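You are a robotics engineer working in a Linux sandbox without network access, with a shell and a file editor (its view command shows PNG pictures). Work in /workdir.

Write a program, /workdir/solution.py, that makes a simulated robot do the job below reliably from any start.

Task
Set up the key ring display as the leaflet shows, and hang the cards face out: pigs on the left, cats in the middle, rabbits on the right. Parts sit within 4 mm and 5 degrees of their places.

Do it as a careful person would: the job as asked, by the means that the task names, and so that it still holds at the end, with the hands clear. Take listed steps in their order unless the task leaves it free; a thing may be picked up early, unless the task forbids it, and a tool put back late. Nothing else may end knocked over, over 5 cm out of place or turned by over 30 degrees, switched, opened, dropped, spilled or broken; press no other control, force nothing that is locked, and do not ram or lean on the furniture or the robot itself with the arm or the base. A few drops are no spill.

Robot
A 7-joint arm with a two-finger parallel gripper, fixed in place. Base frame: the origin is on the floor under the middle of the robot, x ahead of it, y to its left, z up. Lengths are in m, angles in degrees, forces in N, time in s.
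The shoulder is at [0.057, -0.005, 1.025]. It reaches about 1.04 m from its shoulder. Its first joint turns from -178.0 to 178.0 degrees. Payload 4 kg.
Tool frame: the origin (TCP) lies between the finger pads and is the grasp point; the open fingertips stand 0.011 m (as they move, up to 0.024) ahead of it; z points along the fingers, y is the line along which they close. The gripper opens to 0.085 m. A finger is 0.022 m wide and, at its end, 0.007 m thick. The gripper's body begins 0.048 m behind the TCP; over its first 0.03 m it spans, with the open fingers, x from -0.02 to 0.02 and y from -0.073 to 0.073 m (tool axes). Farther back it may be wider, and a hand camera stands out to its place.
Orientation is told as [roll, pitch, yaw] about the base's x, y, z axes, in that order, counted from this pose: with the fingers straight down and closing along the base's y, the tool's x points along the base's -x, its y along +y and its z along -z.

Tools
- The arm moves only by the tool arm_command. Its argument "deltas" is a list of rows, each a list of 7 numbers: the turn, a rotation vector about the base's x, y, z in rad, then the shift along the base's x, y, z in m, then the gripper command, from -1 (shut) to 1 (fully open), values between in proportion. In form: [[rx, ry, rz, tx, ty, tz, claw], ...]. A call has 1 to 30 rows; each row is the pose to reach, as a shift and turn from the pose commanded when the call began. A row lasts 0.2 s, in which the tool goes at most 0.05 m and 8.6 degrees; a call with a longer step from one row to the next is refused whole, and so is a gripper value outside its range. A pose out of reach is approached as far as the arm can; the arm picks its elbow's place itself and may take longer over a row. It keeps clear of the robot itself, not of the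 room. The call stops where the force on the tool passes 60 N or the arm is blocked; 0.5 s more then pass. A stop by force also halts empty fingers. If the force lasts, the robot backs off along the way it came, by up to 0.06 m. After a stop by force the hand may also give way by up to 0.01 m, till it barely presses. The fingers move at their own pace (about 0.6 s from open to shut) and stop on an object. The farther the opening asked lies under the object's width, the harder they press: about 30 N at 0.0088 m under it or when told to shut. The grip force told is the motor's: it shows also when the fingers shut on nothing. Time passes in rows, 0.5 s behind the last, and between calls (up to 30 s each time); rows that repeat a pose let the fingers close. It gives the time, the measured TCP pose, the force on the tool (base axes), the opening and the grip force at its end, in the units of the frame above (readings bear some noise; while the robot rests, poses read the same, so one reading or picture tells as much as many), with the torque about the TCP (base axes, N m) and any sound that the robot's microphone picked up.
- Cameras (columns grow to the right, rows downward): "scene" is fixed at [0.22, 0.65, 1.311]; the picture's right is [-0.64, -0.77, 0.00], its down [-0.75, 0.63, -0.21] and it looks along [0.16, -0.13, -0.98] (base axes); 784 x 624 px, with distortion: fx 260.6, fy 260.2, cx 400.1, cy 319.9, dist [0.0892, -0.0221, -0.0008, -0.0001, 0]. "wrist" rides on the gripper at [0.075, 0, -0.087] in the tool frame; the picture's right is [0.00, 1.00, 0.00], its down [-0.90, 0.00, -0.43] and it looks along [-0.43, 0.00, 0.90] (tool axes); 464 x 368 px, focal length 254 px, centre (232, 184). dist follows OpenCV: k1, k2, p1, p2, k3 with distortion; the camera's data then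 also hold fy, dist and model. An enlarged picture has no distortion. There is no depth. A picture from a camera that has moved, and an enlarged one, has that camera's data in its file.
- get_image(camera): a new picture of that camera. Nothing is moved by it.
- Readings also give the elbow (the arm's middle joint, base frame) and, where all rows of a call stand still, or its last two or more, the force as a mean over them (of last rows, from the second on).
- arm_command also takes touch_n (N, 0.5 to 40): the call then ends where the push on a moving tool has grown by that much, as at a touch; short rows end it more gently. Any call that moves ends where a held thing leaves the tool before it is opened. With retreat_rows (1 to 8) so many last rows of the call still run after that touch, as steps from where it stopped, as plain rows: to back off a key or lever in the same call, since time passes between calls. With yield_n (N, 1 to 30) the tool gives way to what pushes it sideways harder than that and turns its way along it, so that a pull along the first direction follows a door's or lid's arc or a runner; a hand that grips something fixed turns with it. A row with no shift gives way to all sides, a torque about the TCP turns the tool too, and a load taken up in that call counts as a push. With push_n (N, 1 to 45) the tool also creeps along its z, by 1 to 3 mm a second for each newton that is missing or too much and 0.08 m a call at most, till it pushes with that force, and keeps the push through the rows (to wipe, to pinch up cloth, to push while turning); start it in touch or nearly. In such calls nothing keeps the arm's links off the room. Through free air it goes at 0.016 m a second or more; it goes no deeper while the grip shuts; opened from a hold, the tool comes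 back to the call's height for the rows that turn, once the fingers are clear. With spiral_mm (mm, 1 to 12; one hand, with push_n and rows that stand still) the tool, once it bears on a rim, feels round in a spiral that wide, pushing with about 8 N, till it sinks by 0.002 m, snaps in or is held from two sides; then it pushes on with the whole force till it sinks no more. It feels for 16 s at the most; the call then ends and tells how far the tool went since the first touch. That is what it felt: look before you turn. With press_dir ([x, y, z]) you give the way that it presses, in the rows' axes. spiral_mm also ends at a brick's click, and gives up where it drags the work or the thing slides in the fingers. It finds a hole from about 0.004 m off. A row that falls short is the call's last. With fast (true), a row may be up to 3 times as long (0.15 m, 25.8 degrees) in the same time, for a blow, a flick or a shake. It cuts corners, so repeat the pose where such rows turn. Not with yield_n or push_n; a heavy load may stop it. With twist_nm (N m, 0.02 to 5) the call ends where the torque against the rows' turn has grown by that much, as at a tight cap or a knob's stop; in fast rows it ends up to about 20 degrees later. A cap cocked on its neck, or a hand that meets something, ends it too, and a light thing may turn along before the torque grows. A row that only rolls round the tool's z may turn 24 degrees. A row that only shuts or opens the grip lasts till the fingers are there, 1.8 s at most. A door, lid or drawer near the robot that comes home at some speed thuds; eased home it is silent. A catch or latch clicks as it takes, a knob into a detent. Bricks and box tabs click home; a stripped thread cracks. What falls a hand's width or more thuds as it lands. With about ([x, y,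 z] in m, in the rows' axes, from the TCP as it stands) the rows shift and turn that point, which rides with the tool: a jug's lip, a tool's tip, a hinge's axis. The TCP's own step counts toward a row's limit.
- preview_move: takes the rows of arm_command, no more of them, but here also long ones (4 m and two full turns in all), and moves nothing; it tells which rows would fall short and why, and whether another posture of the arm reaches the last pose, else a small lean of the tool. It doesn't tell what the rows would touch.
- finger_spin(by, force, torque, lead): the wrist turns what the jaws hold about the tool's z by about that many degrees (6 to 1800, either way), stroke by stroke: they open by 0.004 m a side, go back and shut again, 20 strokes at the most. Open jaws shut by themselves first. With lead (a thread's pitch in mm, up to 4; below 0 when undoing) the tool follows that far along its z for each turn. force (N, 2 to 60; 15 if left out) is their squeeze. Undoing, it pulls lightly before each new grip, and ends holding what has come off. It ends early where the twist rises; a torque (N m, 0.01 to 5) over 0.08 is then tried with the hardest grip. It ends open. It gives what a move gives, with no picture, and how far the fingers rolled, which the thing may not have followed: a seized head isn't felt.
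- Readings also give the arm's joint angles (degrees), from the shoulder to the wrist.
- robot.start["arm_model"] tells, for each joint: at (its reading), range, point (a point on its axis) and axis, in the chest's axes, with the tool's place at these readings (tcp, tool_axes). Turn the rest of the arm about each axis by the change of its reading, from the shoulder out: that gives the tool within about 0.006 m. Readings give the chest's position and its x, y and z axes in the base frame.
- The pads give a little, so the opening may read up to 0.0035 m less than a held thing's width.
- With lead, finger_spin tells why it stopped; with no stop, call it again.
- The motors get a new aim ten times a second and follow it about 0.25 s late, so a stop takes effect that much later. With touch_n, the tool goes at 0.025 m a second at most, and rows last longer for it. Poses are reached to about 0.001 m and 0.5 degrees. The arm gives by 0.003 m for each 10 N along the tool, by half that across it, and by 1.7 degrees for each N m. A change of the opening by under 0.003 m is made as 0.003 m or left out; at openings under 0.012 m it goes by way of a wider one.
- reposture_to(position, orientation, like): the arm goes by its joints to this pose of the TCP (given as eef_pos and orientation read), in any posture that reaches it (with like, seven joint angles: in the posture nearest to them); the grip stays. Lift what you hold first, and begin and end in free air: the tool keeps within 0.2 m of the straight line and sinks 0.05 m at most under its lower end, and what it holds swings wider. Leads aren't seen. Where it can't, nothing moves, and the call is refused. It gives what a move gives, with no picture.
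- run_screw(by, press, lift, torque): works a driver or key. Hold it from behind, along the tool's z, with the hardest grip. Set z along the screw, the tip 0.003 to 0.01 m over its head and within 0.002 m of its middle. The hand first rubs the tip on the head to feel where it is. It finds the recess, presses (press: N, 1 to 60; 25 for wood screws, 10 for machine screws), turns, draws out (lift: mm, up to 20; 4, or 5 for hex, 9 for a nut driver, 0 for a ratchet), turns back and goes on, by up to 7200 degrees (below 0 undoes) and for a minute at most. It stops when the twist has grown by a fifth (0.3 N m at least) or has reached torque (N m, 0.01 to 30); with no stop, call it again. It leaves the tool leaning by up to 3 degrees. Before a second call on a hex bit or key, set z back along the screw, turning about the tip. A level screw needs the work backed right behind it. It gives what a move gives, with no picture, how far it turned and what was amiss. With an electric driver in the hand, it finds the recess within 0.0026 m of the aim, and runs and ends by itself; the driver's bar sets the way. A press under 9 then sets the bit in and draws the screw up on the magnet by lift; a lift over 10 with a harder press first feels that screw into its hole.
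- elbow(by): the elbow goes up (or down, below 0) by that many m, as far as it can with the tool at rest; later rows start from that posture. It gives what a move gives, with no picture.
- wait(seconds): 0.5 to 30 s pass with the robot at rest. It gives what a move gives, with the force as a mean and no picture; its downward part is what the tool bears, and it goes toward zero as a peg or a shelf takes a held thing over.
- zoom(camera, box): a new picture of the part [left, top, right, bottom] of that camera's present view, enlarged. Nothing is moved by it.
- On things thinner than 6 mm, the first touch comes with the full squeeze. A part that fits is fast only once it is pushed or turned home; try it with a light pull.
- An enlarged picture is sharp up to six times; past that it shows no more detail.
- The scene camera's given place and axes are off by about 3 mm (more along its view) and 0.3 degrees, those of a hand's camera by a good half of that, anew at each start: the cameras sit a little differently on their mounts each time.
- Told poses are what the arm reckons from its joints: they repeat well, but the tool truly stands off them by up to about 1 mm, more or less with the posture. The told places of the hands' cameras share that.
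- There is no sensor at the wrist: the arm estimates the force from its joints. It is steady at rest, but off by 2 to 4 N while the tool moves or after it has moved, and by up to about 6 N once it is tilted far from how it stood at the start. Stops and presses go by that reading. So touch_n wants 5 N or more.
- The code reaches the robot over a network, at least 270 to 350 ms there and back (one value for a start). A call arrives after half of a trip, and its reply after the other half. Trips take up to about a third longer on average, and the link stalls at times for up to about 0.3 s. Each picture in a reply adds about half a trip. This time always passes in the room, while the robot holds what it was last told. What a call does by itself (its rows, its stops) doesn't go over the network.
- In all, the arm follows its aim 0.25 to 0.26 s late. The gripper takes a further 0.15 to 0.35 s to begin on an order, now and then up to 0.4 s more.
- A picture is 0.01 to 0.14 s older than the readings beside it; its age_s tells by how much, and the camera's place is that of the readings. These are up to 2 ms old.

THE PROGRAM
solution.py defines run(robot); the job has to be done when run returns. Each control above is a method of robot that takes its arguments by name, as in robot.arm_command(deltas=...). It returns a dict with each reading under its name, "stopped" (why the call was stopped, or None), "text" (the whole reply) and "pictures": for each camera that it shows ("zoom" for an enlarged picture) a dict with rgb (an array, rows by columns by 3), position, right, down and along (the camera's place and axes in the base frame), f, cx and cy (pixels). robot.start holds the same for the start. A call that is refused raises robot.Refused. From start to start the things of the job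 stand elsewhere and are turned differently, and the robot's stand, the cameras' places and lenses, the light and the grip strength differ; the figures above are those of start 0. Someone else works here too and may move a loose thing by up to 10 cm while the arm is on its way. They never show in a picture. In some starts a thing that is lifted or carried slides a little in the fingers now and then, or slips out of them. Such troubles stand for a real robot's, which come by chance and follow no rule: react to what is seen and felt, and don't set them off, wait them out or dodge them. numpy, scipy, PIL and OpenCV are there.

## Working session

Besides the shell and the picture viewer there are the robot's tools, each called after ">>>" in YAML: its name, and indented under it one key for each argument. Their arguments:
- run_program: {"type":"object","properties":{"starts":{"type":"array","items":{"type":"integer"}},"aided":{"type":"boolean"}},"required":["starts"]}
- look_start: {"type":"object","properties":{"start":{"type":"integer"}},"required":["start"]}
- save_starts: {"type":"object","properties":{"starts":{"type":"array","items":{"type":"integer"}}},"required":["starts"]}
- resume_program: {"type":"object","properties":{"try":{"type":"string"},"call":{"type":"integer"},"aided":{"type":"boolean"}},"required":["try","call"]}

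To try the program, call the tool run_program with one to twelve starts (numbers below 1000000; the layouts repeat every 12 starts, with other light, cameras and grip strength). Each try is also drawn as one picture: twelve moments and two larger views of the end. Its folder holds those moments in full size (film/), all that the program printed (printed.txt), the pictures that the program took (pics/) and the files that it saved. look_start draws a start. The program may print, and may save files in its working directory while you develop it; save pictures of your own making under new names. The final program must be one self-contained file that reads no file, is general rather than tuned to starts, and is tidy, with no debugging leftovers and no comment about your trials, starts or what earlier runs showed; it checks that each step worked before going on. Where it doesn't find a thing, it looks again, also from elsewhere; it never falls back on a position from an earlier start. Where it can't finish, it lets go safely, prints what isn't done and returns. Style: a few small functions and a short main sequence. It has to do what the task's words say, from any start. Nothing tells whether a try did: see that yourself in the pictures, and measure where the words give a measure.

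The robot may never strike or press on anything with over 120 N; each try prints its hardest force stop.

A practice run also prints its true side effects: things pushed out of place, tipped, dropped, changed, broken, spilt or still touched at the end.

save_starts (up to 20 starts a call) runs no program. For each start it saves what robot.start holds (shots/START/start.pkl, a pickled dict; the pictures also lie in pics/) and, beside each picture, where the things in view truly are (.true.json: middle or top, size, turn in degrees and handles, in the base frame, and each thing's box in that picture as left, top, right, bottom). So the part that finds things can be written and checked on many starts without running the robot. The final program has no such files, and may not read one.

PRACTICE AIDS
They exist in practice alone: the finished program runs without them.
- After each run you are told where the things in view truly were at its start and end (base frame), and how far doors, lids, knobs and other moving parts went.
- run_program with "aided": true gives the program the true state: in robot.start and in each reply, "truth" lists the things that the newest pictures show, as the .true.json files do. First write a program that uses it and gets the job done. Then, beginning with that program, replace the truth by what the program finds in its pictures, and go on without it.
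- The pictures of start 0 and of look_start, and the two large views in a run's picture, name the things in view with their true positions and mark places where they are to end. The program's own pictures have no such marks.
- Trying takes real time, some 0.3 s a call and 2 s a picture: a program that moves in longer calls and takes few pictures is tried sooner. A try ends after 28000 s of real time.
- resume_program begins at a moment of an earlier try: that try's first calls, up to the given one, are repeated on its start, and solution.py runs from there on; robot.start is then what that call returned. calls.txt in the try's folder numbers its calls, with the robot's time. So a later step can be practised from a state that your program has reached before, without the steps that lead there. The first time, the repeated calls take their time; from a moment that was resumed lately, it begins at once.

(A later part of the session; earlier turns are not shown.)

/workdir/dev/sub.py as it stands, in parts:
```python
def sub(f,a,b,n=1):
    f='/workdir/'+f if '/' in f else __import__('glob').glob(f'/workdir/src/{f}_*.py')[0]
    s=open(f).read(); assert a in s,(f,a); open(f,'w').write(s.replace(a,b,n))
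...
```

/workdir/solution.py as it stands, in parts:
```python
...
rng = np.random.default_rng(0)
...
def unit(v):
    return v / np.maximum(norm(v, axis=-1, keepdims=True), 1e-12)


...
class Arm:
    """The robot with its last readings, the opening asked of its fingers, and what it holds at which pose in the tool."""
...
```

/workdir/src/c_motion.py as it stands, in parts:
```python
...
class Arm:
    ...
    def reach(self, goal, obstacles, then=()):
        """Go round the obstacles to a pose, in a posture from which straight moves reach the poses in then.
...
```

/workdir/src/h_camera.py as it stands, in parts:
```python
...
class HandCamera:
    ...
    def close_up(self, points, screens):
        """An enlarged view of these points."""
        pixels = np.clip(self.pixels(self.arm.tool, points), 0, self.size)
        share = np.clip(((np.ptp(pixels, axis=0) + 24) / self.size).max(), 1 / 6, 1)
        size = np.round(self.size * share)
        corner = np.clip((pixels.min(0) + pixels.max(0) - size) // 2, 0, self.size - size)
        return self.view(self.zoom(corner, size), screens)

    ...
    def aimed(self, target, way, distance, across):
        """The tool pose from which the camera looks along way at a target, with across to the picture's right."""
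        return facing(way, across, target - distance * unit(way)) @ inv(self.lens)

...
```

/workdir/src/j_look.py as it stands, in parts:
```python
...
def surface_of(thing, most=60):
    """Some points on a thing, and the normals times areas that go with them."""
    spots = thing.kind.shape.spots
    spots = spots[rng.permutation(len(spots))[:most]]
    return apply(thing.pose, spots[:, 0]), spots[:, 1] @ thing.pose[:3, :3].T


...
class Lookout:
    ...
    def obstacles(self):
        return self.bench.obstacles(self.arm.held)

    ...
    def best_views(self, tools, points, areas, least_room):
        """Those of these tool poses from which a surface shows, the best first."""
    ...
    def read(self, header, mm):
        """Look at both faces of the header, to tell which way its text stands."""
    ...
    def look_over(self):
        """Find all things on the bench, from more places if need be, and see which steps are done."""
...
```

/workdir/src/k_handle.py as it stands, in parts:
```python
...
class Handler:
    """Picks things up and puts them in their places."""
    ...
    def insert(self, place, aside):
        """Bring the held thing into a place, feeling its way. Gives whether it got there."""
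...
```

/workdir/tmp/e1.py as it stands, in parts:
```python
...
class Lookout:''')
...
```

```bash
cd /workdir && cat src/l_job.py dev/build.py dev/hooks.py dev/lib.py dev/sub.py dev/fm.py
```

```text
# ---------------------------------------------------------------- setting the plinth

WALL = 29.3 * MM
WALL_GRIPS = products(at(np.array([-110, 110]), 42.8), facing(-Z, X), HALF_TURNS[::3], shift(-Z * fingertip(WALL)))


def plinth_goal(bench):
    """Between the holders, facing the robot, where the hand gets at the display from the front and from above."""
    return bench.frame @ at(0, origin(inv(bench.frame) @ shift(SHOULDER))[1] / MM + 545, 15)


def drag_ways(bench, count=300):
    """Ways to slide the plinth to its goal, the best first: four poses each, and the loose things that are in the way."""
    plinth = bench.one(PLINTH)
    start = level(plinth.pose)
    whole = step_between(start, plinth_goal(bench)) * [0, 0, 1, 1, 1, 0]
    knots = whole * np.sort(np.append(rng.uniform(0, 1, (count, 2)), [[0, 1]] * count, 1))[..., None]
    knots[:, 1:3] += rng.normal(size=(count, 2, 6)) * rng.uniform(0, 1, (count, 1, 1)) * [0, 0, 0.5, 0.06, 0.08, 0]
    ways = nudged(start, np.linspace(knots[:, :-1], knots[:, 1:], 20, axis=2).reshape(count, -1, 6))
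    bodies, others = ways @ PLINTH.shape.boxes[0], [thing for thing in bench.things if thing is not plinth]
    room = np.array([clearance(bodies, thing.boxes) for thing in others]).T
    hit = room < np.array([min(0.012, clearance(bodies[:1, :1], thing.boxes)[0] - MM) for thing in others])
    cost = np.abs(np.diff(knots, axis=1)).sum(1) @ [0, 0, 0.3, 1, 1, 0] + 8 * (0.03 - np.maximum(room, 0.012)).sum(1)
    cost += hit @ [1 if thing.kind in GRIPS else 100 for thing in others]
    overhang = np.abs(origin(inv(bench.frame) @ ways)[..., 1])
    cost += 100 * (overhang.max(1) > np.maximum(overhang[:, 0] + MM, 0.14))
    return [(nudged(start, knots[k]), list(itertools.compress(others, hit[k]))) for k in np.argsort(cost) if cost[k] < 100]


def drag_plan(bench):
    """The best way for the plinth that the arm can follow: its poses, the grip, and what has to be cleared away first."""
    for knots, in_the_way in drag_ways(bench)[:40]:
        way = np.concatenate([knots[:1]] + [straight(A, B, 8 * MM, 3) for A, B in zip(knots, knots[1:])])
        tools = way[None, ::3] @ WALL_GRIPS[:, None]
        room = clearance((tools[:, :, None] @ hand_boxes(WALL + 0.012)).reshape(len(tools), -1, 4, 4),
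                         bench.boxes(bench.one(PLINTH), *in_the_way))
        cost = efforts(tools)[1].min(1) + np.where(room > 4 * MM, 30 * (0.03 - room), np.inf)
        if cost.min() < 3:
            return way, WALL_GRIPS[cost.argmin()], in_the_way
    raise Trouble("there is no way for the plinth")


def drag(hands, way, grip):
    """Slide the plinth along a way by the back wall of one of its sockets."""
    arm, eyes, plinth = hands.arm, hands.eyes, hands.bench.one(PLINTH)
    arm.fingers(WALL + 0.012)
    arm.travel(way[0] @ grip @ at(z=-70), eyes.obstacles(), way[::6] @ grip)
    eyes.refit(plinth, [eyes.close_up(plinth)], slack(PLINTH, 3))
    if apart(plinth.pose, way[0])[0] > 8 * MM:
        return
    tools = level(plinth.pose) @ inv(way[0]) @ way @ grip
    arm.go(tools[0] @ at(z=-25))
    hands.width = WALL + 5 * MM
    if arm.feel(tools[0], -Z, 4 * MM) and hands.grasp(plinth, Grip(grip, WALL, 0)):
        arm.follow(tools[1:], touch_n=20)
    hands.withdraw()
    eyes.inspect(plinth, 8)


def set_plinth(hands):
    """Slide the bare plinth to where the display is to stand."""
    bench = hands.bench
    if hands.arm.held:
        hands.park(hands.arm.held)
    for _ in range(8):
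        distance, angle = apart(level(bench.one(PLINTH).pose), plinth_goal(bench))
        if distance < 0.012 and angle < 4:
            return
        way, grip, in_the_way = drag_plan(bench)
        zone = np.concatenate([way[::4] @ box(310, 145, 60), [way[-1] @ box(330, (-150, 80), 60)]])
        if not in_the_way:
            drag(hands, way, grip)
        elif not any(hands.park(thing, zone) for thing in in_the_way):
            raise Trouble("the plinth's way can't be cleared")
    raise Trouble("the plinth does not get to its place")


# ---------------------------------------------------------------- the job

def back_off(hands):
    """After a trouble: forget what has been lost, and take the hand into free air."""
    hands.bench.things = [thing for thing in hands.bench.things if not thing.lost]
    arm, obstacles = hands.arm, hands.eyes.obstacles()
    ways = unit(np.array([Z, -arm.tool[:3, 2], Z - arm.tool[:3, 2], *(rng.normal(size=(30, 3)) + Z)]))
    tools = shift(ways[:, None] * np.array([[0.01], [0.03], [0.06]])) @ arm.tool
    room = clearance(tools.reshape(-1, 1, 4, 4) @ arm.boxes(), obstacles).reshape(len(ways), -1)
    if clearance(arm.tool @ arm.boxes()[None], obstacles)[0] < 0.015:
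        arm.line(tools[room.sum(1).argmax(), -1], 4 * MM, touch_n=15)


def undone(bench):
    return [step for step in STEPS if step not in bench.placed]


def run(robot):
    hands = Handler(Lookout(Arm(robot)))
    for _ in range(25):
        try:
            hands.eyes.look_over()
            if not undone(hands.bench):
                print("The display is set up.")
                return
            if len(hands.bench.placed) == 1:
                set_plinth(hands)
            for step in undone(hands.bench):
                hands.carry_out(step)
        except Trouble as trouble:
            print("Trouble:", trouble)
            back_off(hands)
    print("Not done:", ", ".join(step.kind.shape.name for step in undone(hands.bench)))
"""python dev/build.py [final] [key=value ..]   from=RUNDIR:CALL resumes"""
import sys,glob,re
src=''.join(open(f).read() for f in sorted(glob.glob('/workdir/src/*.py')))
if 'final' in sys.argv: src=re.sub(r'\n *FITLOG\(.*','',src)
else:
    cfg={a.split('=')[0]:a.split('=')[1] for a in sys.argv[1:]}; cfg={k:int(v) if v.lstrip('-').isdigit() else v for k,v in cfg.items()}
    if 'from' in cfg:
        r,c=cfg.pop('from').split(':'); cfg.update(state=glob.glob(f'/workdir/runs/{r}*/state/{c}.pkl')[0],call=int(c)); cfg.setdefault('skip',1)
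    src+='\nCFG = %r\n'%cfg+open('/workdir/dev/hooks.py').read()
compile(src,'solution.py','exec'); open('/workdir/solution.py','w').write(src)

# ======== dev hooks
import re, os, pickle, time, traceback, sys
np.set_printoptions(linewidth=250, suppress=True, precision=2)
NAMED = {q.shape.name: q for q in KINDS}
class DEV: calls = 0; t0 = time.time(); depth = 0; nfit = 0; hands = None; log = None; troubles = 0; t = 0
class Halt(BaseException): pass
def LOG(*a): print('%d %.0fs ' % (DEV.calls, time.time() - DEV.t0) + re.sub(r'\.(?=[ \]])', '', re.sub(r'(?<=[ \[]) +| +(?=\])', '', ' '.join(map(str, a)))).replace('-0 ', '0 ').replace('-0]', '0]'), file=DEV.log, flush=True)
def bf(T):
    L = inv(DEV.hands.bench.frame) @ T if DEV.hands else T
    return '%s x%s z%s' % ((origin(L) / MM).round().astype(int), L[:3, 0].round(1), L[:3, 2].round(1))
def overlay(v, s, T):
    im = np.ascontiguousarray(np.uint8(np.clip(v.rgb, 0, 255))[..., ::-1])
    m = apply(T, s.edges[:, 0]); e = s.edges[:, 1] @ T[:3, :3].T; e = unit(e) * np.minimum(norm(e, axis=1), 0.006)[:, None]
    ok = showing(s, apply(inv(T), v.eye[None]))[0] & v.sees(s, T, s.edges[:, 0])
    for a, b in zip(v.pixels(m - e / 4)[ok], v.pixels(m + e / 4)[ok]):
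        if abs(a).max() < 5000: cv2.line(im, tuple(np.int32(a * 16)), tuple(np.int32(b * 16)), (255, 0, 0) if 'blue' not in s.name else (0, 0, 255), 1, cv2.LINE_AA, 4)
    return im
def FITLOG(kind, start, best, views, shares, ok, axes):
    if views and views[0].size[0] > 500 and ok: return
    DEV.nfit += 1; d = (step_between(start, best).reshape(2, 3) @ axes)
    LOG('fit#%d' % DEV.nfit, kind.shape.name, '' if ok else 'weak', shares, 'deg', np.degrees(d[0]).round(1), 'mm', (d[1] / MM).round(1))
    if views and views[0].size[0] < 500:
        cv2.imwrite('fits/%d.jpg' % DEV.nfit, np.hstack([overlay(v, kind.shape, best) for v in views]))
        pickle.dump((kind.shape.name, start, best, axes, [(cv2.imencode('.png', v.raw)[1], v.camera, v.f, v.centre, v.white, v.scr) for v in views]), open('fits/%d.pkl' % DEV.nfit, 'wb'))
_vi, _vs = View.__init__, View.screen
def vi(self, rgb, camera, f, centre, white): _vi(self, rgb, camera, f, centre, white); self.raw, self.white = np.uint8(rgb), white
def vs(self, boxes, afresh=True): self.scr = boxes if afresh else np.concatenate([self.scr, boxes]); _vs(self, boxes, afresh)
View.__init__, View.screen = vi, vs
class Proxy:
    def __init__(self, robot): self.r, self.start, self.Refused = robot, robot.start, robot.Refused
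    def __getattr__(self, name):
        def call(**k):
            DEV.calls += 1
            try: r = getattr(self.r, name)(**k)
            except self.Refused as e: LOG('REFUSED', name, str(e)[:150]); raise
            if r.get('stopped') or ('touch_n' in k and norm(r['force'])>4.5) or 'thud' in r['text']:
                LOG(name, len(k.get('deltas', [])), 'F', np.round(r['force'], 1), 'w%.1f' % (r['width'] / MM), 'STOP ' + str(r['stopped'])[8:44] if r.get('stopped') else '', 'THUD' * ('thud' in r['text']))
            if name != 'zoom':
                print(DEV.calls, name[:3], len(k.get('deltas', [])), 'dt%.1f' % (r['t'] - DEV.t), (np.array(k['deltas'][-1][3:6]) / MM).round(1) if 'deltas' in k else '', (np.array(r['eef_pos']) / MM).round(1), np.round(r['orientation'], 1), 'q', np.round(r['joint angles']).astype(int), 'F', np.round(r['force'], 1), 'w%.1f' % (r['width'] / MM), r['stopped'] or '', file=DEV.log2, flush=True)
                if CFG.get('film', 0) and DEV.calls >= CFG['film']: self.r.get_image(camera='wrist')
            DEV.t = r.get('t', DEV.t)
            if DEV.calls >= CFG.get('until', 1e9): raise Halt('until')
            if time.time() - DEV.t0 > CFG.get('limit', 3000): raise Halt('time')
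            return r
        return call
def save(tag):
    h = DEV.hands; b = h.bench; ix = b.things.index
    st = dict(things=[(t.kind.shape.name, t.pose) for t in b.things], placed={STEPS.index(s): ix(t) for s, t in b.placed.items() if t in b.things}, frame=b.frame,
              cam={k: v for k, v in vars(h.camera).items() if k != 'arm'}, held=ix(h.arm.held) if h.arm.held else None, hold=h.arm.hold, asked=h.arm.asked, width=h.width, tag=tag,
              joints=h.arm.joints, tool=h.arm.tool, armwidth=h.arm.width)
    pickle.dump(st, open('state/%d.pkl' % DEV.calls, 'wb'))
def restore(st, arm):
    e = Lookout.__new__(Lookout); e.arm, e.surveys = arm, 1; e.camera = HandCamera.__new__(HandCamera); vars(e.camera).update(st['cam'], arm=arm)
    e.bench = b = Bench(st['frame']); b.things = [Thing(NAMED[n], P) for n, P in st['things']]; b.placed = {STEPS[s]: b.things[t] for s, t in st['placed'].items()}
    arm.gripped = arm.width; arm.asked, arm.hold, arm.held = st['asked'], st['hold'], None if st['held'] is None else b.things[st['held']]
    return e
def brief(a):
    if isinstance(a, Thing): return a.kind.shape.name + bf(a.pose)
    if isinstance(a, Place): return ('step%d ' % STEPS.index(a.drawn or a) if (a.drawn or a) in STEPS else 'slot ' if a.mouths else 'rest ') + a.kind.shape.name + (bf(a.pose) if a not in STEPS else '')
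    if isinstance(a, Grip): return 'grip%.0f@%s z%s x%s' % (a.width / MM, (origin(a.pose @ shift(Z * fingertip(a.width))) / MM).round().astype(int), a.pose[:3, 2].round(1), a.pose[:3, 0].round(1))
    if isinstance(a, np.ndarray) and a.shape == (3,): return str((a / MM).round(1))
    return ''
def traced(owner, name, saves=False, result=False):
    f = getattr(owner, name) if owner else globals()[name]
    def g(*a, **k):
        if saves: save(name)
        if name == 'carry_out' and STEPS.index(a[1]) > CFG.get('last', 99): raise Halt('last step')
        if not result: LOG(name, *map(brief, a))
        DEV.depth += 1
        try: r = f(*a, **k)
        finally: DEV.depth -= 1
        if result: LOG(name, brief(a[2]) if name == 'insert' else '', '->', r, 'left %.1f' % ((origin(DEV.hands.arm.held.pose) - origin(a[1].pose)) @ a[1].out / MM) if name == 'insert' else '', 'w%.1f g%.0f' % (DEV.hands.arm.width / MM, DEV.hands.arm.reply['gripper_force']) if name == 'grasp' else '')
        return r
    setattr(owner, name, g) if owner else globals().update({name: g})
for n in ('carry_out', 'put', 'pick'): traced(Handler, n, True)
for n in ('park', 'free'): traced(Handler, n)
for n in ('grasp', 'insert'): traced(Handler, n, result=True)
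for n in ('inspect',): traced(Lookout, n)
traced(None, 'set_plinth', True); traced(None, 'drag')
_lo, _hi, _li, _bo, _run = Lookout.look_over, Handler.__init__, Lookout.__init__, back_off, run
def lo(self):
    if CFG.pop('skip', 0): return
    LOG('look_over'); _lo(self); save('looked'); LOG('missing', [k.shape.name for k in self.bench.missing()], 'undone', [STEPS.index(s) for s in undone(self.bench)])
def hi(self, *a):
    _hi(self, *a); DEV.hands = self
    if 'state' in CFG: self.width = CFG['st']['width']
def li(self, arm):
    if 'state' in CFG: CFG['st'] = pickle.load(open(CFG['state'], 'rb')); vars(self).update(vars(restore(CFG['st'], arm)))
    else: _li(self, arm)
def back_off(*a):
    LOG('TROUBLE', repr(sys.exc_info()[1]), [f.name for f in traceback.extract_tb(sys.exc_info()[2]) if f.name != 'g'][1:]); DEV.troubles += 1; save('trouble')
    if DEV.troubles > CFG.get('troubles', 99): raise Halt('troubles')
    _bo(*a)
Lookout.look_over, Handler.__init__, Lookout.__init__ = lo, hi, li
def run(robot):
    DEV.log, DEV.log2 = open('log.txt', 'w'), open('moves.txt', 'w'); os.makedirs('fits', exist_ok=True); os.makedirs('state', exist_ok=True); DEV.t0 = time.time(); DEV.calls = CFG.get('call', 0)
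    try: _run(Proxy(robot))
    except Halt as e: print('halt', e)
    except Exception: LOG(traceback.format_exc()); print(traceback.format_exc()[-300:])
    LOG('END t', DEV.t); print('calls', DEV.calls, 'real', round(time.time() - DEV.t0), 'troubles', DEV.troubles)
import sys,glob,json,pickle,time
sys.path.insert(0,'/workdir/dev')
for f in sorted(glob.glob('/workdir/src/*.py')): exec(compile(open(f).read(),f,'exec'))
np.set_printoptions(linewidth=200,suppress=True,precision=2)
def fileview(f,white=np.float32([-0.02,-0.01,4.9]),corr=EYE):
    j=json.load(open(f[:-4]+'.json')); return picview(dict(j,rgb=cv2.imread(f)[...,::-1]),white,corr)
def picview(j,white=np.float32([-0.02,-0.01,4.9]),corr=EYE):
    C=facing(j['along'],j['right'],j['position'])@corr
    v=View(j['rgb'],C,j['f'],np.array([j['cx'],j['cy']])-0.5,white); v.raw=j['rgb']; return v
def draw(v,items,k=1,screens=NO_BOXES):
    im=cv2.resize(np.ascontiguousarray(np.uint8(getattr(v,'raw',v.rgb))[...,::-1]),None,fx=k,fy=k,interpolation=cv2.INTER_CUBIC)
    for s,T in items:
        m=apply(T,s.edges[:,0]); e=s.edges[:,1]@T[:3,:3].T; e=unit(e)*np.minimum(norm(e,axis=1),0.008)[:,None]
        ok=showing(s,apply(inv(T),v.eye[None]))[0]&~hidden(v.eye,m,np.concatenate([screens,T@s.screens]))
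        for a,b in zip((v.pixels(m-e/4)[ok]+0.5)*k-0.5,(v.pixels(m+e/4)[ok]+0.5)*k-0.5):
            if abs(a).max()<5000: cv2.line(im,tuple(np.int32(a*16)),tuple(np.int32(b*16)),(255,0,0) if 'blue' not in s.name else (0,0,255),1,cv2.LINE_AA,4)
    return im
def rect(v,T,xr,yr,n=460):
    """plane z=0 of T, mm ranges, with ticks"""
    s=max(xr[1]-xr[0],yr[1]-yr[0])/n
    x,y=np.meshgrid(xr[0]+s*np.arange(n),yr[1]-s*np.arange(n))
    p=v.pixels(apply(T,np.stack([x,y,0*x],-1).reshape(-1,3)*MM)).reshape(n,n,2)
    im=cv2.remap(np.ascontiguousarray(v.raw[...,::-1]),np.float32(p),None,cv2.INTER_CUBIC)
    g=[t for t in (2,5,10,20,50) if t/s>=36][0]
    for t in np.arange(-400,400,g):
        u=int(round((t-xr[0])/s)); w=int(round((yr[1]-t)/s))
        if 0<=u<n: im[::3,u]=(255,0,0); cv2.putText(im,str(t),(u+1,10),0,0.35,(255,255,0),1)
        if 0<=w<n: im[w,::3]=(255,0,0); cv2.putText(im,str(t),(1,w-1),0,0.35,(255,255,0),1)
    return im
def mont(I,cols,out='/workdir/tmp/a.png'):
    h=max(i.shape[0] for i in I); w=max(i.shape[1] for i in I)
    I=[cv2.copyMakeBorder(i,0,h-i.shape[0]+2,0,w-i.shape[1]+2,0) for i in I]
    while len(I)%cols: I.append(np.zeros_like(I[0]))
    cv2.imwrite(out,np.vstack([np.hstack(I[i:i+cols]) for i in range(0,len(I),cols)]))
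from data import load,stitch
def toolof(r): return pose(Rotation.from_euler("xyz", r["orientation"], degrees=True).as_matrix()@FLIP,r['eef_pos'])
def pads_(width,a=1.5,b=6.6,c=3.3):
    s=Shape('pads',1.5); w=width/2/MM; tip=fingertip(width)/MM-c
    for g in (-1,1):
        s.line([(11,g*(w+a),tip-32),(11,g*(w+a),tip-2)],X).line([(11,g*w,tip),(11,g*(w+b-0.5),tip)],X,weight=3).line([(11,g*(w+b),tip-2),(11,g*(w+b),tip-32)],X)
        s.face(np.array([11,g*(w+4),tip-16])*MM,Y*2*MM,Z*15*MM,'grey')
    return s
def calib(o,**k):
    tl=[t for ts,r in o['survey'] for t in ts[::2]]; white=np.float32(np.median(np.concatenate([tones(t['rgb'])[::4,::4].reshape(-1,3) for t in tl]),0)+WHITE_FROM_BENCH)
    ts,r=o['fing'][0]; T=toolof(r); V=[picview(t,white) for t in ts]; s=pads_(r['width'],**k); sp=leeway(0.01,0.01,3,3)
    P=climb(s,np.array([T]*3),V,sp); P=P[0][P[1].argmax()]; P=refine(s,P,T,V,sp)
    return white,shift(-origin(inv(T)@P)@LENS[:3,:3])
LOGS=[]
LENS = facing([-0.43, 0, 0.903], Y, [0.075, 0, -0.087])
def FITLOG(kind,start,best,views,shares,ok,axes): LOGS.append((kind.shape.name,shares,ok))
NAMED={q.shape.name:q for q in [LEAFLET,PLINTH,HEADER,*CARDS,FINIAL,PANEL,POST,PEG,*PACKING]}
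def benchof(k):
    th,F=pickle.load(open(f'/workdir/tmp/bench{k}.pkl','rb')); B=Bench(F); B.things=[Thing(NAMED[n],P) for n,P in th]; return B
def LOG(*a): LOGS.append(a)
def stitched(tiles,white,corr):
    im=np.float32(tiles[0]['rgb']); W=np.zeros((608,928,3),np.float32); N=np.zeros((608,928,1),np.float32)
    ramp=np.minimum(np.minimum(np.arange(368)+1,368-np.arange(368)),120)[:,None,None]
    for t in tiles:
        u=int(round(464-t['cx'])); v=int(round(368-t['cy'])); W[v:v+368,u:u+464]+=t['rgb']*ramp; N[v:v+368,u:u+464]+=ramp
    return picview(dict(tiles[0],rgb=W/N),white,corr)
def survey_views(o):
    white,corr=calib(o); V=[]
    for tiles,r in o['survey']:
        v=stitched(tiles,white,corr); v.screen(toolof(r)@hand_boxes(0.085)[:7]); V.append(v)
    return V
def plan_view(B,extra=[]):
    im=np.full((230,400,3),255,np.uint8)
    def px(p): q=apply(inv(B.frame),p)[:,:2]/MM; return np.int32(np.stack([q[:,0]*0.38+200,140-q[:,1]*0.38],1))
    col={'pink':(180,120,255),'yellow':(0,200,255),'blue':(255,120,0),'green':(0,160,0),'white':(0,0,0),'red wood':(40,70,160)}
    for b,c in [(B.frame@BOARD,(200,200,200))]+[(b,col.get(t.kind.colour,(120,170,190))) for t in B.things for b in t.boxes]+extra:
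        cv2.polylines(im,[cv2.convexHull(px(apply(b,CORNERS)))],True,c,1)
    P=B.one(PLINTH).pose; cv2.line(im,*px(apply(P,np.array([[-.08,-.052,0],[.08,-.052,0]]))).tolist(),(0,0,255),2)
    return im
class FakeArm(Arm):
    def __init__(self): pass
def state(run,call):
    st=pickle.load(open(glob.glob(f'/workdir/runs/{run}*/state/{call}.pkl')[0],'rb')); arm=FakeArm()
    e=Lookout.__new__(Lookout); e.arm,e.surveys=arm,1; e.camera=HandCamera.__new__(HandCamera); vars(e.camera).update(st['cam'],arm=arm)
    e.bench=b=Bench(st['frame']); b.things=[Thing(NAMED[n],P) for n,P in st['things']]; b.placed={STEPS[s]:b.things[t] for s,t in st['placed'].items()}
    arm.asked,arm.hold,arm.held=st['asked'],st['hold'],None if st['held'] is None else b.things[st['held']]
    arm.joints,arm.tool,arm.width=st['joints'],st['tool'],st['armwidth']; h=Handler(e); h.width=st['width']; return h
def fitdata(run,n):
    name,start,best,axes,vs=pickle.load(open(glob.glob(f'/workdir/runs/{run}*/fits/{n}.pkl')[0],'rb')); V=[]
    for png,C,f,c,w,scr in vs:
        v=View(cv2.imdecode(png,1),C,f,c,w); v.raw=cv2.imdecode(png,1); v.screen(scr); v.scr=scr; V.append(v)
    return NAMED[name],start,best,axes,V
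def bf(B,T): L=inv(B.frame)@T; return '%s x%s z%s'%((origin(L)/MM).round(1),L[:3,0],L[:3,2])
def sub(f,a,b,n=1):
    f='/workdir/'+f if '/' in f else __import__('glob').glob(f'/workdir/src/{f}_*.py')[0]
    s=open(f).read(); assert a in s,(f,a); open(f,'w').write(s.replace(a,b,n))
def cut(f,a,b,new):
    f='/workdir/'+f if '/' in f else __import__('glob').glob(f'/workdir/src/{f}_*.py')[0]
    s=open(f).read(); i=s.index(a); j=s.index(b,i) if b else len(s); open(f,'w').write(s[:i]+new+s[j:])
"""python dev/fm.py RUN n n n .. -> tmp/a.png montage of fit overlays"""
import sys,glob,cv2,numpy as np
d=glob.glob(f'/workdir/runs/{sys.argv[1]}*')[0]; I=[]
k=float(sys.argv[2][1:]) if sys.argv[2][0]=='x' else 0.75
for n in sys.argv[2:]:
    if n[0]=='x': continue
    im=cv2.imread(f'{d}/fits/{n}.jpg')
    for u in range(0,im.shape[1],464):
        t=cv2.resize(im[:,u:u+464],None,fx=k,fy=k,interpolation=cv2.INTER_AREA); cv2.putText(t,n,(3,14),0,0.5,(0,0,255),2); I.append(t)
c=min(len(I),int(1400//I[0].shape[1])); r=-(-len(I)//c); c=-(-len(I)//r)
while len(I)%c: I.append(np.zeros_like(I[0]))
cv2.imwrite('/workdir/tmp/a.png',np.vstack([np.hstack(I[i:i+c]) for i in range(0,len(I),c)]))
```

```bash
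cd /workdir && python dev/build.py troubles=1 limit=2400
```

```text
(no output)
```

>>> run_program:
  starts: [5]

```text
start 5: the program ran to its end; ended at 730 s after 363 calls; force stops 0; side effects: show panel0 is still touched; picture: runs/025_start5/film.png
truly, at the start (base frame, m): display plinth middle [0.286, 0.607, 0.764], turned -52.0 degrees; grooved post middle [-0.094, 0.618, 0.764], turned 43.0 degrees; grooved post middle [-0.048, 0.665, 0.764], turned 43.0 degrees; peg panel middle [0.081, 0.804, 0.797], turned -44.0 degrees; dark wooden peg middle [0.308, 0.316, 0.78], turned -44.0 degrees; pig key ring card middle [0.528, 0.421, 0.756], turned 28.0 degrees; dark wooden peg middle [0.348, 0.278, 0.78], turned -44.0 degrees; cat key ring card middle [0.549, 0.351, 0.761], turned -44.0 degrees; dark wooden peg middle [0.387, 0.24, 0.78], turned -44.0 degrees; rabbit key ring card middle [0.427, 0.428, 0.792], turned -44.0 degrees; peg panel middle [0.043, 0.765, 0.797], turned -44.0 degrees; dark wooden peg middle [0.27, 0.277, 0.78], turned -44.0 degrees; pig key ring card middle [0.596, 0.229, 0.744], turned 73.0 degrees; dark wooden peg middle [0.31, 0.239, 0.78], turned -44.0 degrees; cat key ring card middle [0.378, 0.378, 0.792], turned -44.0 degrees; dark wooden peg middle [0.35, 0.201, 0.78], turned -44.0 degrees
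truly, at the end (base frame, m): display plinth middle [0.263, 0.567, 0.764], turned -45.0 degrees; grooved post middle [0.349, 0.499, 0.866], turned 135.0 degrees; grooved post middle [0.194, 0.654, 0.866], turned -45.0 degrees; peg panel middle [0.299, 0.176, 1.073], turned -124.0 degrees; dark wooden peg middle [0.308, 0.316, 0.78], turned -44.0 degrees; pig key ring card middle [0.528, 0.421, 0.756], turned 28.0 degrees; dark wooden peg middle [0.348, 0.278, 0.78], turned -44.0 degrees; cat key ring card middle [0.549, 0.351, 0.761], turned -44.0 degrees; dark wooden peg middle [0.387, 0.24, 0.78], turned -44.0 degrees; rabbit key ring card middle [0.427, 0.428, 0.792], turned -44.0 degrees; peg panel middle [0.271, 0.576, 0.821], turned -45.0 degrees; dark wooden peg middle [0.27, 0.277, 0.78], turned -44.0 degrees; pig key ring card middle [0.596, 0.229, 0.744], turned 73.0 degrees; dark wooden peg middle [0.31, 0.239, 0.78], turned -44.0 degrees; cat key ring card middle [0.378, 0.378, 0.792], turned -44.0 degrees; dark wooden peg middle [0.35, 0.201, 0.78], turned -44.0 degrees
Trouble: the panel did not go in
Trouble: the arm found no way
halt troubles
calls 363 real 595 troubles 2
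```

```bash
cd /workdir && grep -n "" runs/025_start5/log.txt | cut -d: -f2- | tail -75 | cut -c1-170
```

```text
321 452s fit#70 peg weak [0.36 0.06 0.08] deg [0.2 1.1 0.1] mm [0 -0.4 0]
321 452s fit#71 peg weak [0.38 0.1 0.06] deg [-1.4 2.7 0.5] mm [0.5 0.1 0]
321 452s fit#72 peg weak [0.39 0 0.16] deg [-5.5 -28.1 30.3] mm [14.2 13.3 3.1]
321 453s fit#73 peg weak [0.58 0.49 0.33] deg [0.1 0.2 -0.8] mm [-0.3 1 -0.1]
321 453s fit#74 peg weak [0.56 0.56 0.28] deg [0.7 2.2 -8.2] mm [-0.4 1.2 -1.2]
321 453s fit#75 peg weak [0.58 0.58 0.27] deg [-16.5 -3.4 29.1] mm [-1.2 -1.4 -2.1]
321 454s fit#76 peg weak [0.53 0.44 0.19] deg [-1 -0.6 0.3] mm [-0.3 0.6 -0.1]
321 454s fit#77 peg weak [0.52 0.53 0.16] deg [-3.5 3.1 1.4] mm [0.2 1.7 -0.3]
321 454s fit#78 peg weak [0.55 0.61 0.16] deg [17.4 7.6 -14] mm [8.9 0.4 -3.7]
321 455s fit#79 peg weak [0.52 0.37 0.2] deg [-0.2 -0.3 -0.3] mm [-0.3 0.4 -0.1]
321 455s fit#80 peg weak [0.55 0.35 0.2] deg [0.2 1.8 -0.2] mm [-0.1 -0.7 -0.3]
321 455s fit#81 peg weak [0.5 0.44 0.19] deg [5.9 26 -0.3] mm [-6 0 -2.9]
321 456s fit#82 blue card weak [0.58 0.35 0.31] deg [0.9 0.2 0.2] mm [-0.3 0.7 -0.4]
321 456s fit#83 blue card weak [0.58 0.41 0.3] deg [2.2 -2.9 1] mm [-0.5 -1.9 0.3]
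321 456s fit#84 blue card weak [0.58 0.4 0.29] deg [3.1 -2.1 -0.5] mm [6.6 -4.2 -2.4]
321 457s fit#85 plinth weak [0.53 0.5 0.64] deg [0.1 0 -0.2] mm [1.1 0 2.2]
321 457s fit#86 plinth weak [0.53 0.48 0.65] deg [0.3 0.7 1] mm [1.1 -3.1 2.6]
321 458s fit#87 plinth weak [0.54 0.49 0.65] deg [1.5 0.4 2.9] mm [1.2 7.3 3.3]
321 458s inspect plinth[-1 84 13] x[1 0 0] z[0 0 1]
323 466s REFUSED reposture_to it found no way there; nothing moved
328 475s fit#88 plinth [0.79 0.65 0.14] deg [0.1 0.1 0.1] mm [-0.1 0.8 0.3]
328 480s fit#89 peg weak [0.55 0.42 0.24] deg [0 -0.1 0] mm [-0.9 0.8 -0.2]
328 480s fit#90 peg weak [0.52 0.38 0.19] deg [-0.1 0 0] mm [-0.8 0.5 -0.1]
328 480s fit#91 peg weak [0.5 0.46 0.19] deg [-0.1 0 0] mm [-0.2 1.3 -0.2]
328 480s fit#92 peg weak [0.54 0.35 0.2] deg [-0.1 -0.1 0] mm [-0.3 1.6 -0.2]
328 480s fit#93 peg weak [0.32 0.44 0.37] deg [-5.8 -3 -57.2] mm [-1.8 -4.7 0]
328 481s fit#94 peg weak [0.25 0.33 0.69] deg [-13.7 9.8 52.3] mm [-5.3 -7.2 -0.9]
328 481s fit#95 peg weak [0.23 0 0.22] deg [-17 19.8 -14.4] mm [9.3 11.3 1.9]
328 481s fit#96 peg weak [0.28 0.5 0.63] deg [1.6 4.8 45.8] mm [-15.4 2.1 0.3]
328 482s fit#97 peg weak [0.5 0.45 0.58] deg [0 0 -0.1] mm [-0.2 -0.4 -0.3]
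328 483s fit#98 peg weak [0.43 0.43 0.58] deg [0 0 0.1] mm [0.1 -0.3 -0.1]
328 487s fit#99 peg weak [0.49 0.34 0.59] deg [0 0 -0.2] mm [0 -0.6 -0.3]
328 488s fit#100 peg weak [0.5 0.37 0.59] deg [0 0 0.1] mm [0.9 -0.4 0.1]
345 529s REFUSED reposture_to it found no way there; nothing moved
346 529s REFUSED reposture_to it found no way there; nothing moved
353 541s fit#101 post weak [0.76 0.11 0.5] deg [-0.1 0 -0.6] mm [1.5 -1 2.6]
353 541s fit#102 post weak [0.65 0.19 0.64] deg [-0.7 0.2 0.6] mm [-0.5 -3.2 2.2]
353 541s fit#103 post weak [0.66 0.17 0.64] deg [-0.2 0.7 2] mm [1 -3.7 2.8]
353 541s fit#104 post weak [0.67 0.18 0.64] deg [-0.2 0.8 -0.2] mm [3 1 2.6]
353 542s fit#105 peg weak [0.47 0.48 0.12] deg [-0.5 -0.7 -0.2] mm [-0.4 0.2 0]
353 542s fit#106 peg weak [0.47 0.53 0.12] deg [-1.6 -0.8 -0.1] mm [-0.4 1 -0.1]
353 542s fit#107 peg weak [0.45 0.5 0.11] deg [7 -7.9 -2.3] mm [-3.5 -0.2 -0.4]
353 542s fit#108 peg weak [0.48 0.5 0.12] deg [-1 0.2 0.1] mm [-0.5 0.6 -0.1]
353 543s fit#109 peg weak [0.45 0.47 0.12] deg [-5.3 -2 5.7] mm [-0.1 -0.8 0.3]
353 543s fit#110 peg weak [0.49 0.51 0.12] deg [12.8 23.6 38.4] mm [-5.2 5.2 -3.4]
353 544s fit#111 yellow card weak [0.6 0.43 0.35] deg [0.5 0.4 -0.4] mm [-0.6 0.6 0.3]
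353 544s fit#112 yellow card weak [0.6 0.45 0.35] deg [-0.6 0.2 -3.7] mm [-2.6 -3.7 0.1]
353 544s fit#113 yellow card weak [0.6 0.42 0.35] deg [5.5 4 -7.4] mm [-1.2 1 4.8]
353 545s fit#114 blue card weak [0.56 0.45 0.46] deg [-2.6 -1.8 -3.1] mm [-0.6 0 2]
353 555s fit#115 peg weak [0.33 1 0.1] deg [0 0 0] mm [0 0 0]
353 556s fit#116 peg weak [0.33 0.94 0.35] deg [-1.8 -24.6 5.5] mm [25.6 -19.9 5.5]
353 556s fit#117 peg weak [0.45 0.59 0.5] deg [0.6 -0.4 -0.8] mm [-2 0.9 -0.2]
353 556s fit#118 peg weak [0.39 0.8 0.42] deg [-4.1 0.2 -6.3] mm [-3.6 2.4 -0.4]
353 557s fit#119 peg weak [0.46 0.62 0.48] deg [39.1 -1.1 -1.7] mm [-2.6 -1.7 -1.8]
353 557s fit#120 peg weak [0.37 1 0.13] deg [-0.1 -0.1 1] mm [0 0.1 0]
353 557s fit#121 peg weak [0.44 0.86 0.16] deg [7.2 2.1 6.5] mm [-3.1 0 -0.2]
353 558s fit#122 peg weak [0.42 1 0.47] deg [11.6 6.8 -6.1] mm [0.4 -10.9 7.8]
353 558s fit#123 peg weak [0.55 0.57 0.44] deg [0 0 0] mm [-1.5 0.7 0.1]
353 559s fit#124 peg weak [0.45 0.45 0.12] deg [0 -0.1 0] mm [-0.8 0.3 -0.1]
353 559s fit#125 peg weak [0.48 0.49 0.12] deg [-0.1 0.1 0] mm [-0.3 1.4 0]
353 559s fit#126 peg weak [0.27 0.16 0.42] deg [-8.6 7.7 40.9] mm [-5 -2.3 -1]
353 559s fit#127 peg weak [0.18 0.43 0.68] deg [-1.6 5 42.2] mm [-11.4 -9.4 -1.5]
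353 559s fit#128 peg weak [0.27 0.6 1] deg [-8.2 6.7 -61.2] mm [-3.9 -16.3 -3.4]
353 560s fit#129 peg weak [0.31 0.37 0.47] deg [-44.1 39.9 9.9] mm [7 0.2 0.8]
353 560s fit#130 peg weak [0.34 0.56 0.81] deg [12.4 3.2 55.9] mm [-11.2 -0.8 -1.5]
353 563s fit#131 peg weak [0.44 0.34 1.16] deg [0 0 0.6] mm [0.7 0.5 -0.1]
353 565s fit#132 peg weak [0.44 0.4 1.16] deg [0 0 0.4] mm [0.3 0.6 -0.1]
353 567s fit#133 peg weak [0.44 0.39 1.16] deg [0 0 1] mm [0.3 0.6 0]
353 569s fit#134 peg weak [0.44 0.41 1.16] deg [0 0 0.7] mm [0.3 0.6 -0.1]
353 570s fit#135 peg weak [0.44 0.35 1.16] deg [0 0 -0.1] mm [0.8 0.6 0]
353 572s fit#136 peg weak [0.53 0.19 1.1] deg [0 0 -0.6] mm [-0.4 0 -0.8]
354 586s REFUSED reposture_to it found no way there; nothing moved
356 588s REFUSED reposture_to it found no way there; nothing moved
363 595s TROUBLE Trouble('the arm found no way') ['lo', 'look_over', 'survey', 'travel']
363 595s END t 727.7
```

```bash
cd /workdir && awk '$1<=305' runs/025_start5/log.txt | grep -v "peg weak" | cut -c1-150 | sed -n '1,200p' | tail -78
```

```text
118 135s fit#28 post [0.94 0.71 0.37] deg [0 0 0] mm [-0.1 0.1 0.1]
121 137s grasp -> True w29.9 g26
123 140s fit#29 post [0.91 0.52 0.13] deg [0 -0.1 0] mm [0 -0.1 0.1]
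123 140s put rest post[-100 -104 111] x[1 0 0] z[0 0 1] 
124 141s REFUSED reposture_to it found no way there; nothing moved
128 149s fit#30 post [0.86 0.53 0.13] deg [0 0.5 0.1] mm [0.1 -0.5 -1]
130 151s fit#31 post [0.87 0.71 0.13] deg [0 -0.4 -0.1] mm [0 0.1 -0.3]
132 153s insert [0 0 0] -> True left -1.9 
135 156s fit#32 post [0.83 0.54 0.21] deg [-0.6 -0.4 0] mm [-0.3 0.3 -0.8]
135 156s pick post[-100 -104 108] x[1 0 0] z[0 0 1] grip30@[2 0 87] z[0.3 0 -1] x[-1 0 -0.3] 
140 162s fit#33 post weak [0.82 0.05 0.12] deg [0.7 0.3 0.1] mm [2.7 -0.8 1.2]
142 163s fit#34 post weak [0.81 0.11 0.24] deg [0 0 0] mm [-0.2 0 0.2]
145 166s grasp -> True w29.9 g22
147 169s fit#35 post weak [0.84 0.07 0.13] deg [-0.3 -0.1 0] mm [0.8 -0.4 0.3]
147 169s put step2 post[107 97 115] x[-1 0 0] z[0 0 1] 
150 174s fit#36 post weak [0.83 0.08 0.13] deg [-0.1 0.1 0.1] mm [0.4 1.3 -0.9]
155 178s fit#37 plinth [0.88 0.81 0.26] deg [-0.1 0 -0.4] mm [1.7 -1.2 -0.4]
157 180s fit#38 post weak [0.84 0.1 0.13] deg [-0.1 0.3 0] mm [0.2 0 0.4]
159 182s arm_command 8 F [-0.6 -1.5 0.4] w29.9 STOP in row 8: the force on the tool chan 
162 187s arm_command 5 F [0.6 -0.9 4.7] w29.9 
162 187s insert [0 0 0] -> True left 0.6 
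165 190s fit#39 post weak [0.89 0.15 0.11] deg [-0.2 0.1 -0.1] mm [-0.4 1.3 -0.5]
165 190s carry_out step3 panel
165 190s pick panel[-296 73 47] x[1 0 0] z[0 0 1] grip15@[-17 0 22] z[-0.3 0 -0.9] x[-0.9 0 0.3] 
169 194s fit#40 panel [0.78 1 0.07] deg [0.1 -0.3 0] mm [-1.9 -0.3 0.5]
171 196s fit#41 panel [0.74 0.95 0.12] deg [0 -0.1 0.1] mm [-0.1 -0.1 0]
174 199s grasp -> True w15.1 g21
176 201s fit#42 panel [0.83 0.86 0.04] deg [-0.1 0.7 -0.3] mm [0.5 -0.5 0.5]
176 201s put step3 panel[-3 98 69] x[1 0 0] z[0 0 1] 
179 205s fit#43 panel weak [0.81 0.28 0.04] deg [0 -0.5 0] mm [0 0 -1]
183 209s fit#44 post [0.78 1 0.03] deg [0.2 0.5 -0.5] mm [1.2 -0.5 0]
187 213s fit#45 post [0.86 0.59 0.08] deg [0.6 0.1 0] mm [0.4 0.1 -0.1]
189 214s fit#46 panel weak [0.87 0.28 0.04] deg [0 0.2 0.2] mm [-0.1 0.2 0.2]
194 228s arm_command 5 F [-0.1 -1.1 6.2] w14.8 
194 228s insert [0 0 0] -> True left 2.3 
197 232s fit#47 panel [0.96 0.71 0.07] deg [0.1 0.1 -0.1] mm [-0.1 -0.1 0.2]
197 232s carry_out step4 panel
197 232s pick panel[-296 129 47] x[1 0 0] z[0 0 1] grip15@[12 0 23] z[-0.5 0 -0.9] x[-0.9 0 0.5] 
201 235s fit#48 panel [0.86 1 0.07] deg [0.2 -0.2 0.1] mm [-2.2 -0.1 0]
203 236s fit#49 panel [0.85 0.95 0.13] deg [0 0 0] mm [-0.1 -0.1 0]
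206 239s grasp -> True w14.8 g25
208 242s fit#50 panel [0.73 0.87 0.05] deg [0.1 -3.1 -0.3] mm [2.1 -0.3 -3.4]
208 242s put step4 panel[-2 98 153] x[1 0 0] z[0 0 1] 
211 245s fit#51 panel [0.8 0.39 0.05] deg [-0.2 0 0] mm [-1.1 -0.3 1.6]
215 249s fit#52 post [0.74 0.72 0.04] deg [0.1 -0.2 -1] mm [0.1 -0.2 0.2]
219 256s fit#53 post [0.79 0.6 0.05] deg [-0.2 -0.1 -0.2] mm [-0.3 -0.7 -0.3]
221 258s fit#54 panel [0.88 0.39 0.05] deg [-0.1 0.9 0.1] mm [-0.1 0 0.2]
225 269s arm_command 6 F [-0.7 -0.4 3] w14.8 STOP in row 5: the force on the tool chan 
226 271s arm_command 5 F [0.3 -2.2 2.2] w14.8 STOP in row 3: the force on the tool chan 
226 271s insert [0 0 0] -> False left 4.1 
229 278s fit#55 panel [0.91 0.39 0.05] deg [-0.1 -0.3 0.1] mm [-0.3 0 0.4]
233 289s arm_command 5 F [0.1 -1.7 5] w14.8 
233 289s insert [0.4 -1.4 0] -> False left 3.7 
236 296s fit#56 panel [0.95 0.39 0.05] deg [-0.1 0.2 0.1] mm [-0.2 -0.1 0.3]
240 307s arm_command 6 F [0.1 -1.2 1.8] w14.8 STOP in row 6: the force on the tool chan 
241 309s arm_command 5 F [-0.4 -1 2.5] w14.8 STOP in row 5: the force on the tool chan 
241 309s insert [0.2 0.4 0] -> False left 3.4 
247 321s fit#57 post weak [0.83 0.12 0.05] deg [-0.1 -0.3 1] mm [0.2 0 0]
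251 325s fit#58 post [0.81 0.48 0.04] deg [-0.2 0.1 0] mm [0.1 0 -0.3]
253 326s fit#59 panel [0.91 0.39 0.05] deg [0.2 -0.2 0.1] mm [0 0.5 0]
257 337s arm_command 5 F [-0.9 0 3] w14.8 STOP in row 5: the force on the tool chan 
257 337s insert [0 0 0] -> False left 3.7 
260 343s fit#60 panel [0.94 0.39 0.05] deg [-0.1 -0.1 -0.2] mm [0 -0.5 0]
264 353s arm_command 5 F [-0.4 0.4 3.1] w14.8 STOP in row 5: the force on the tool chan 
264 353s insert [-0.3 -0.8 0] -> False left 3.4 
267 361s fit#61 panel [0.95 0.39 0.05] deg [0 0.3 0.1] mm [0 0.2 0]
271 372s arm_command 4 F [1.6 -0.2 5.8] w14.8 
271 372s insert [-0.3 0.3 0] -> False left 3.2 
277 384s fit#62 post weak [0.85 0.2 0.06] deg [0 0.1 0] mm [-0.3 -0.3 0.4]
281 388s fit#63 post [0.83 0.58 0.03] deg [0 -0.2 0.4] mm [-0.7 0 -0.3]
283 390s fit#64 panel [0.93 0.39 0.05] deg [0 -0.2 -0.1] mm [-0.1 -0.1 0.1]
287 399s arm_command 5 F [-0.8 0 1.2] w14.8 STOP in row 5: the force on the tool chan 
287 399s insert [0 0 0] -> False left 3.4 
288 406s TROUBLE Trouble('the panel did not go in') ['carry_out', 'bring', 'put']
289 409s look_over
295 416s REFUSED reposture_to it found no way there; nothing moved
297 419s REFUSED reposture_to it found no way there; nothing moved
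299 421s REFUSED reposture_to it found no way there; nothing moved
```

```bash
cd /workdir
python - <<'E'
import sys; sys.path.insert(0,'dev')
from sub import *
sub('dev/build.py',"compile(src","    if 'exp' in cfg: src+=open(f'/workdir/dev/{cfg[\"exp\"]}.py').read()\ncompile(src")
E
cat > dev/xcal.py <<'E'

def _run(robot):
    hands = Handler(Lookout(Arm(robot))); eyes, arm, bench = hands.eyes, hands.arm, hands.bench
    eyes.look_over(); out = []
    for thing in [bench.one(PLINTH), bench.one(PEG_BLOCK), bench.all(POST)[0], bench.all(PANEL)[0]]:
        points, areas = surface_of(thing)
        for k in range(7):
            count = 60
            ways = unit(unit(rng.normal(size=(count, 3)) * [1, 1, 0]) - Z * np.tan(rng.uniform(0.4, 1.5, (count, 1))))
            tools = eyes.camera.aimed(points.mean(0), ways, rng.uniform(0.15, 0.38), rng.normal(size=(count, 3)))
            good = eyes.best_views(tools, points, areas, 0.03)
            if any(arm.reach(t, eyes.obstacles()) for t in rng.permutation(good[:12])[:3]):
                v = eyes.close_up(thing)
                out.append((bench.things.index(thing), thing.kind.shape.name, thing.pose, cv2.imencode('.png', v.raw)[1], v.camera, v.f, v.centre, v.white, v.scr))
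    pickle.dump((out, eyes.camera.mount), open('cal.pkl', 'wb'))
E
python dev/build.py exp=xcal && tail -3 solution.py | cut -c1-80
```

```text
                v = eyes.close_up(thing)
                out.append((bench.things.index(thing), thing.kind.shape.name, th
    pickle.dump((out, eyes.camera.mount), open('cal.pkl', 'wb'))
```

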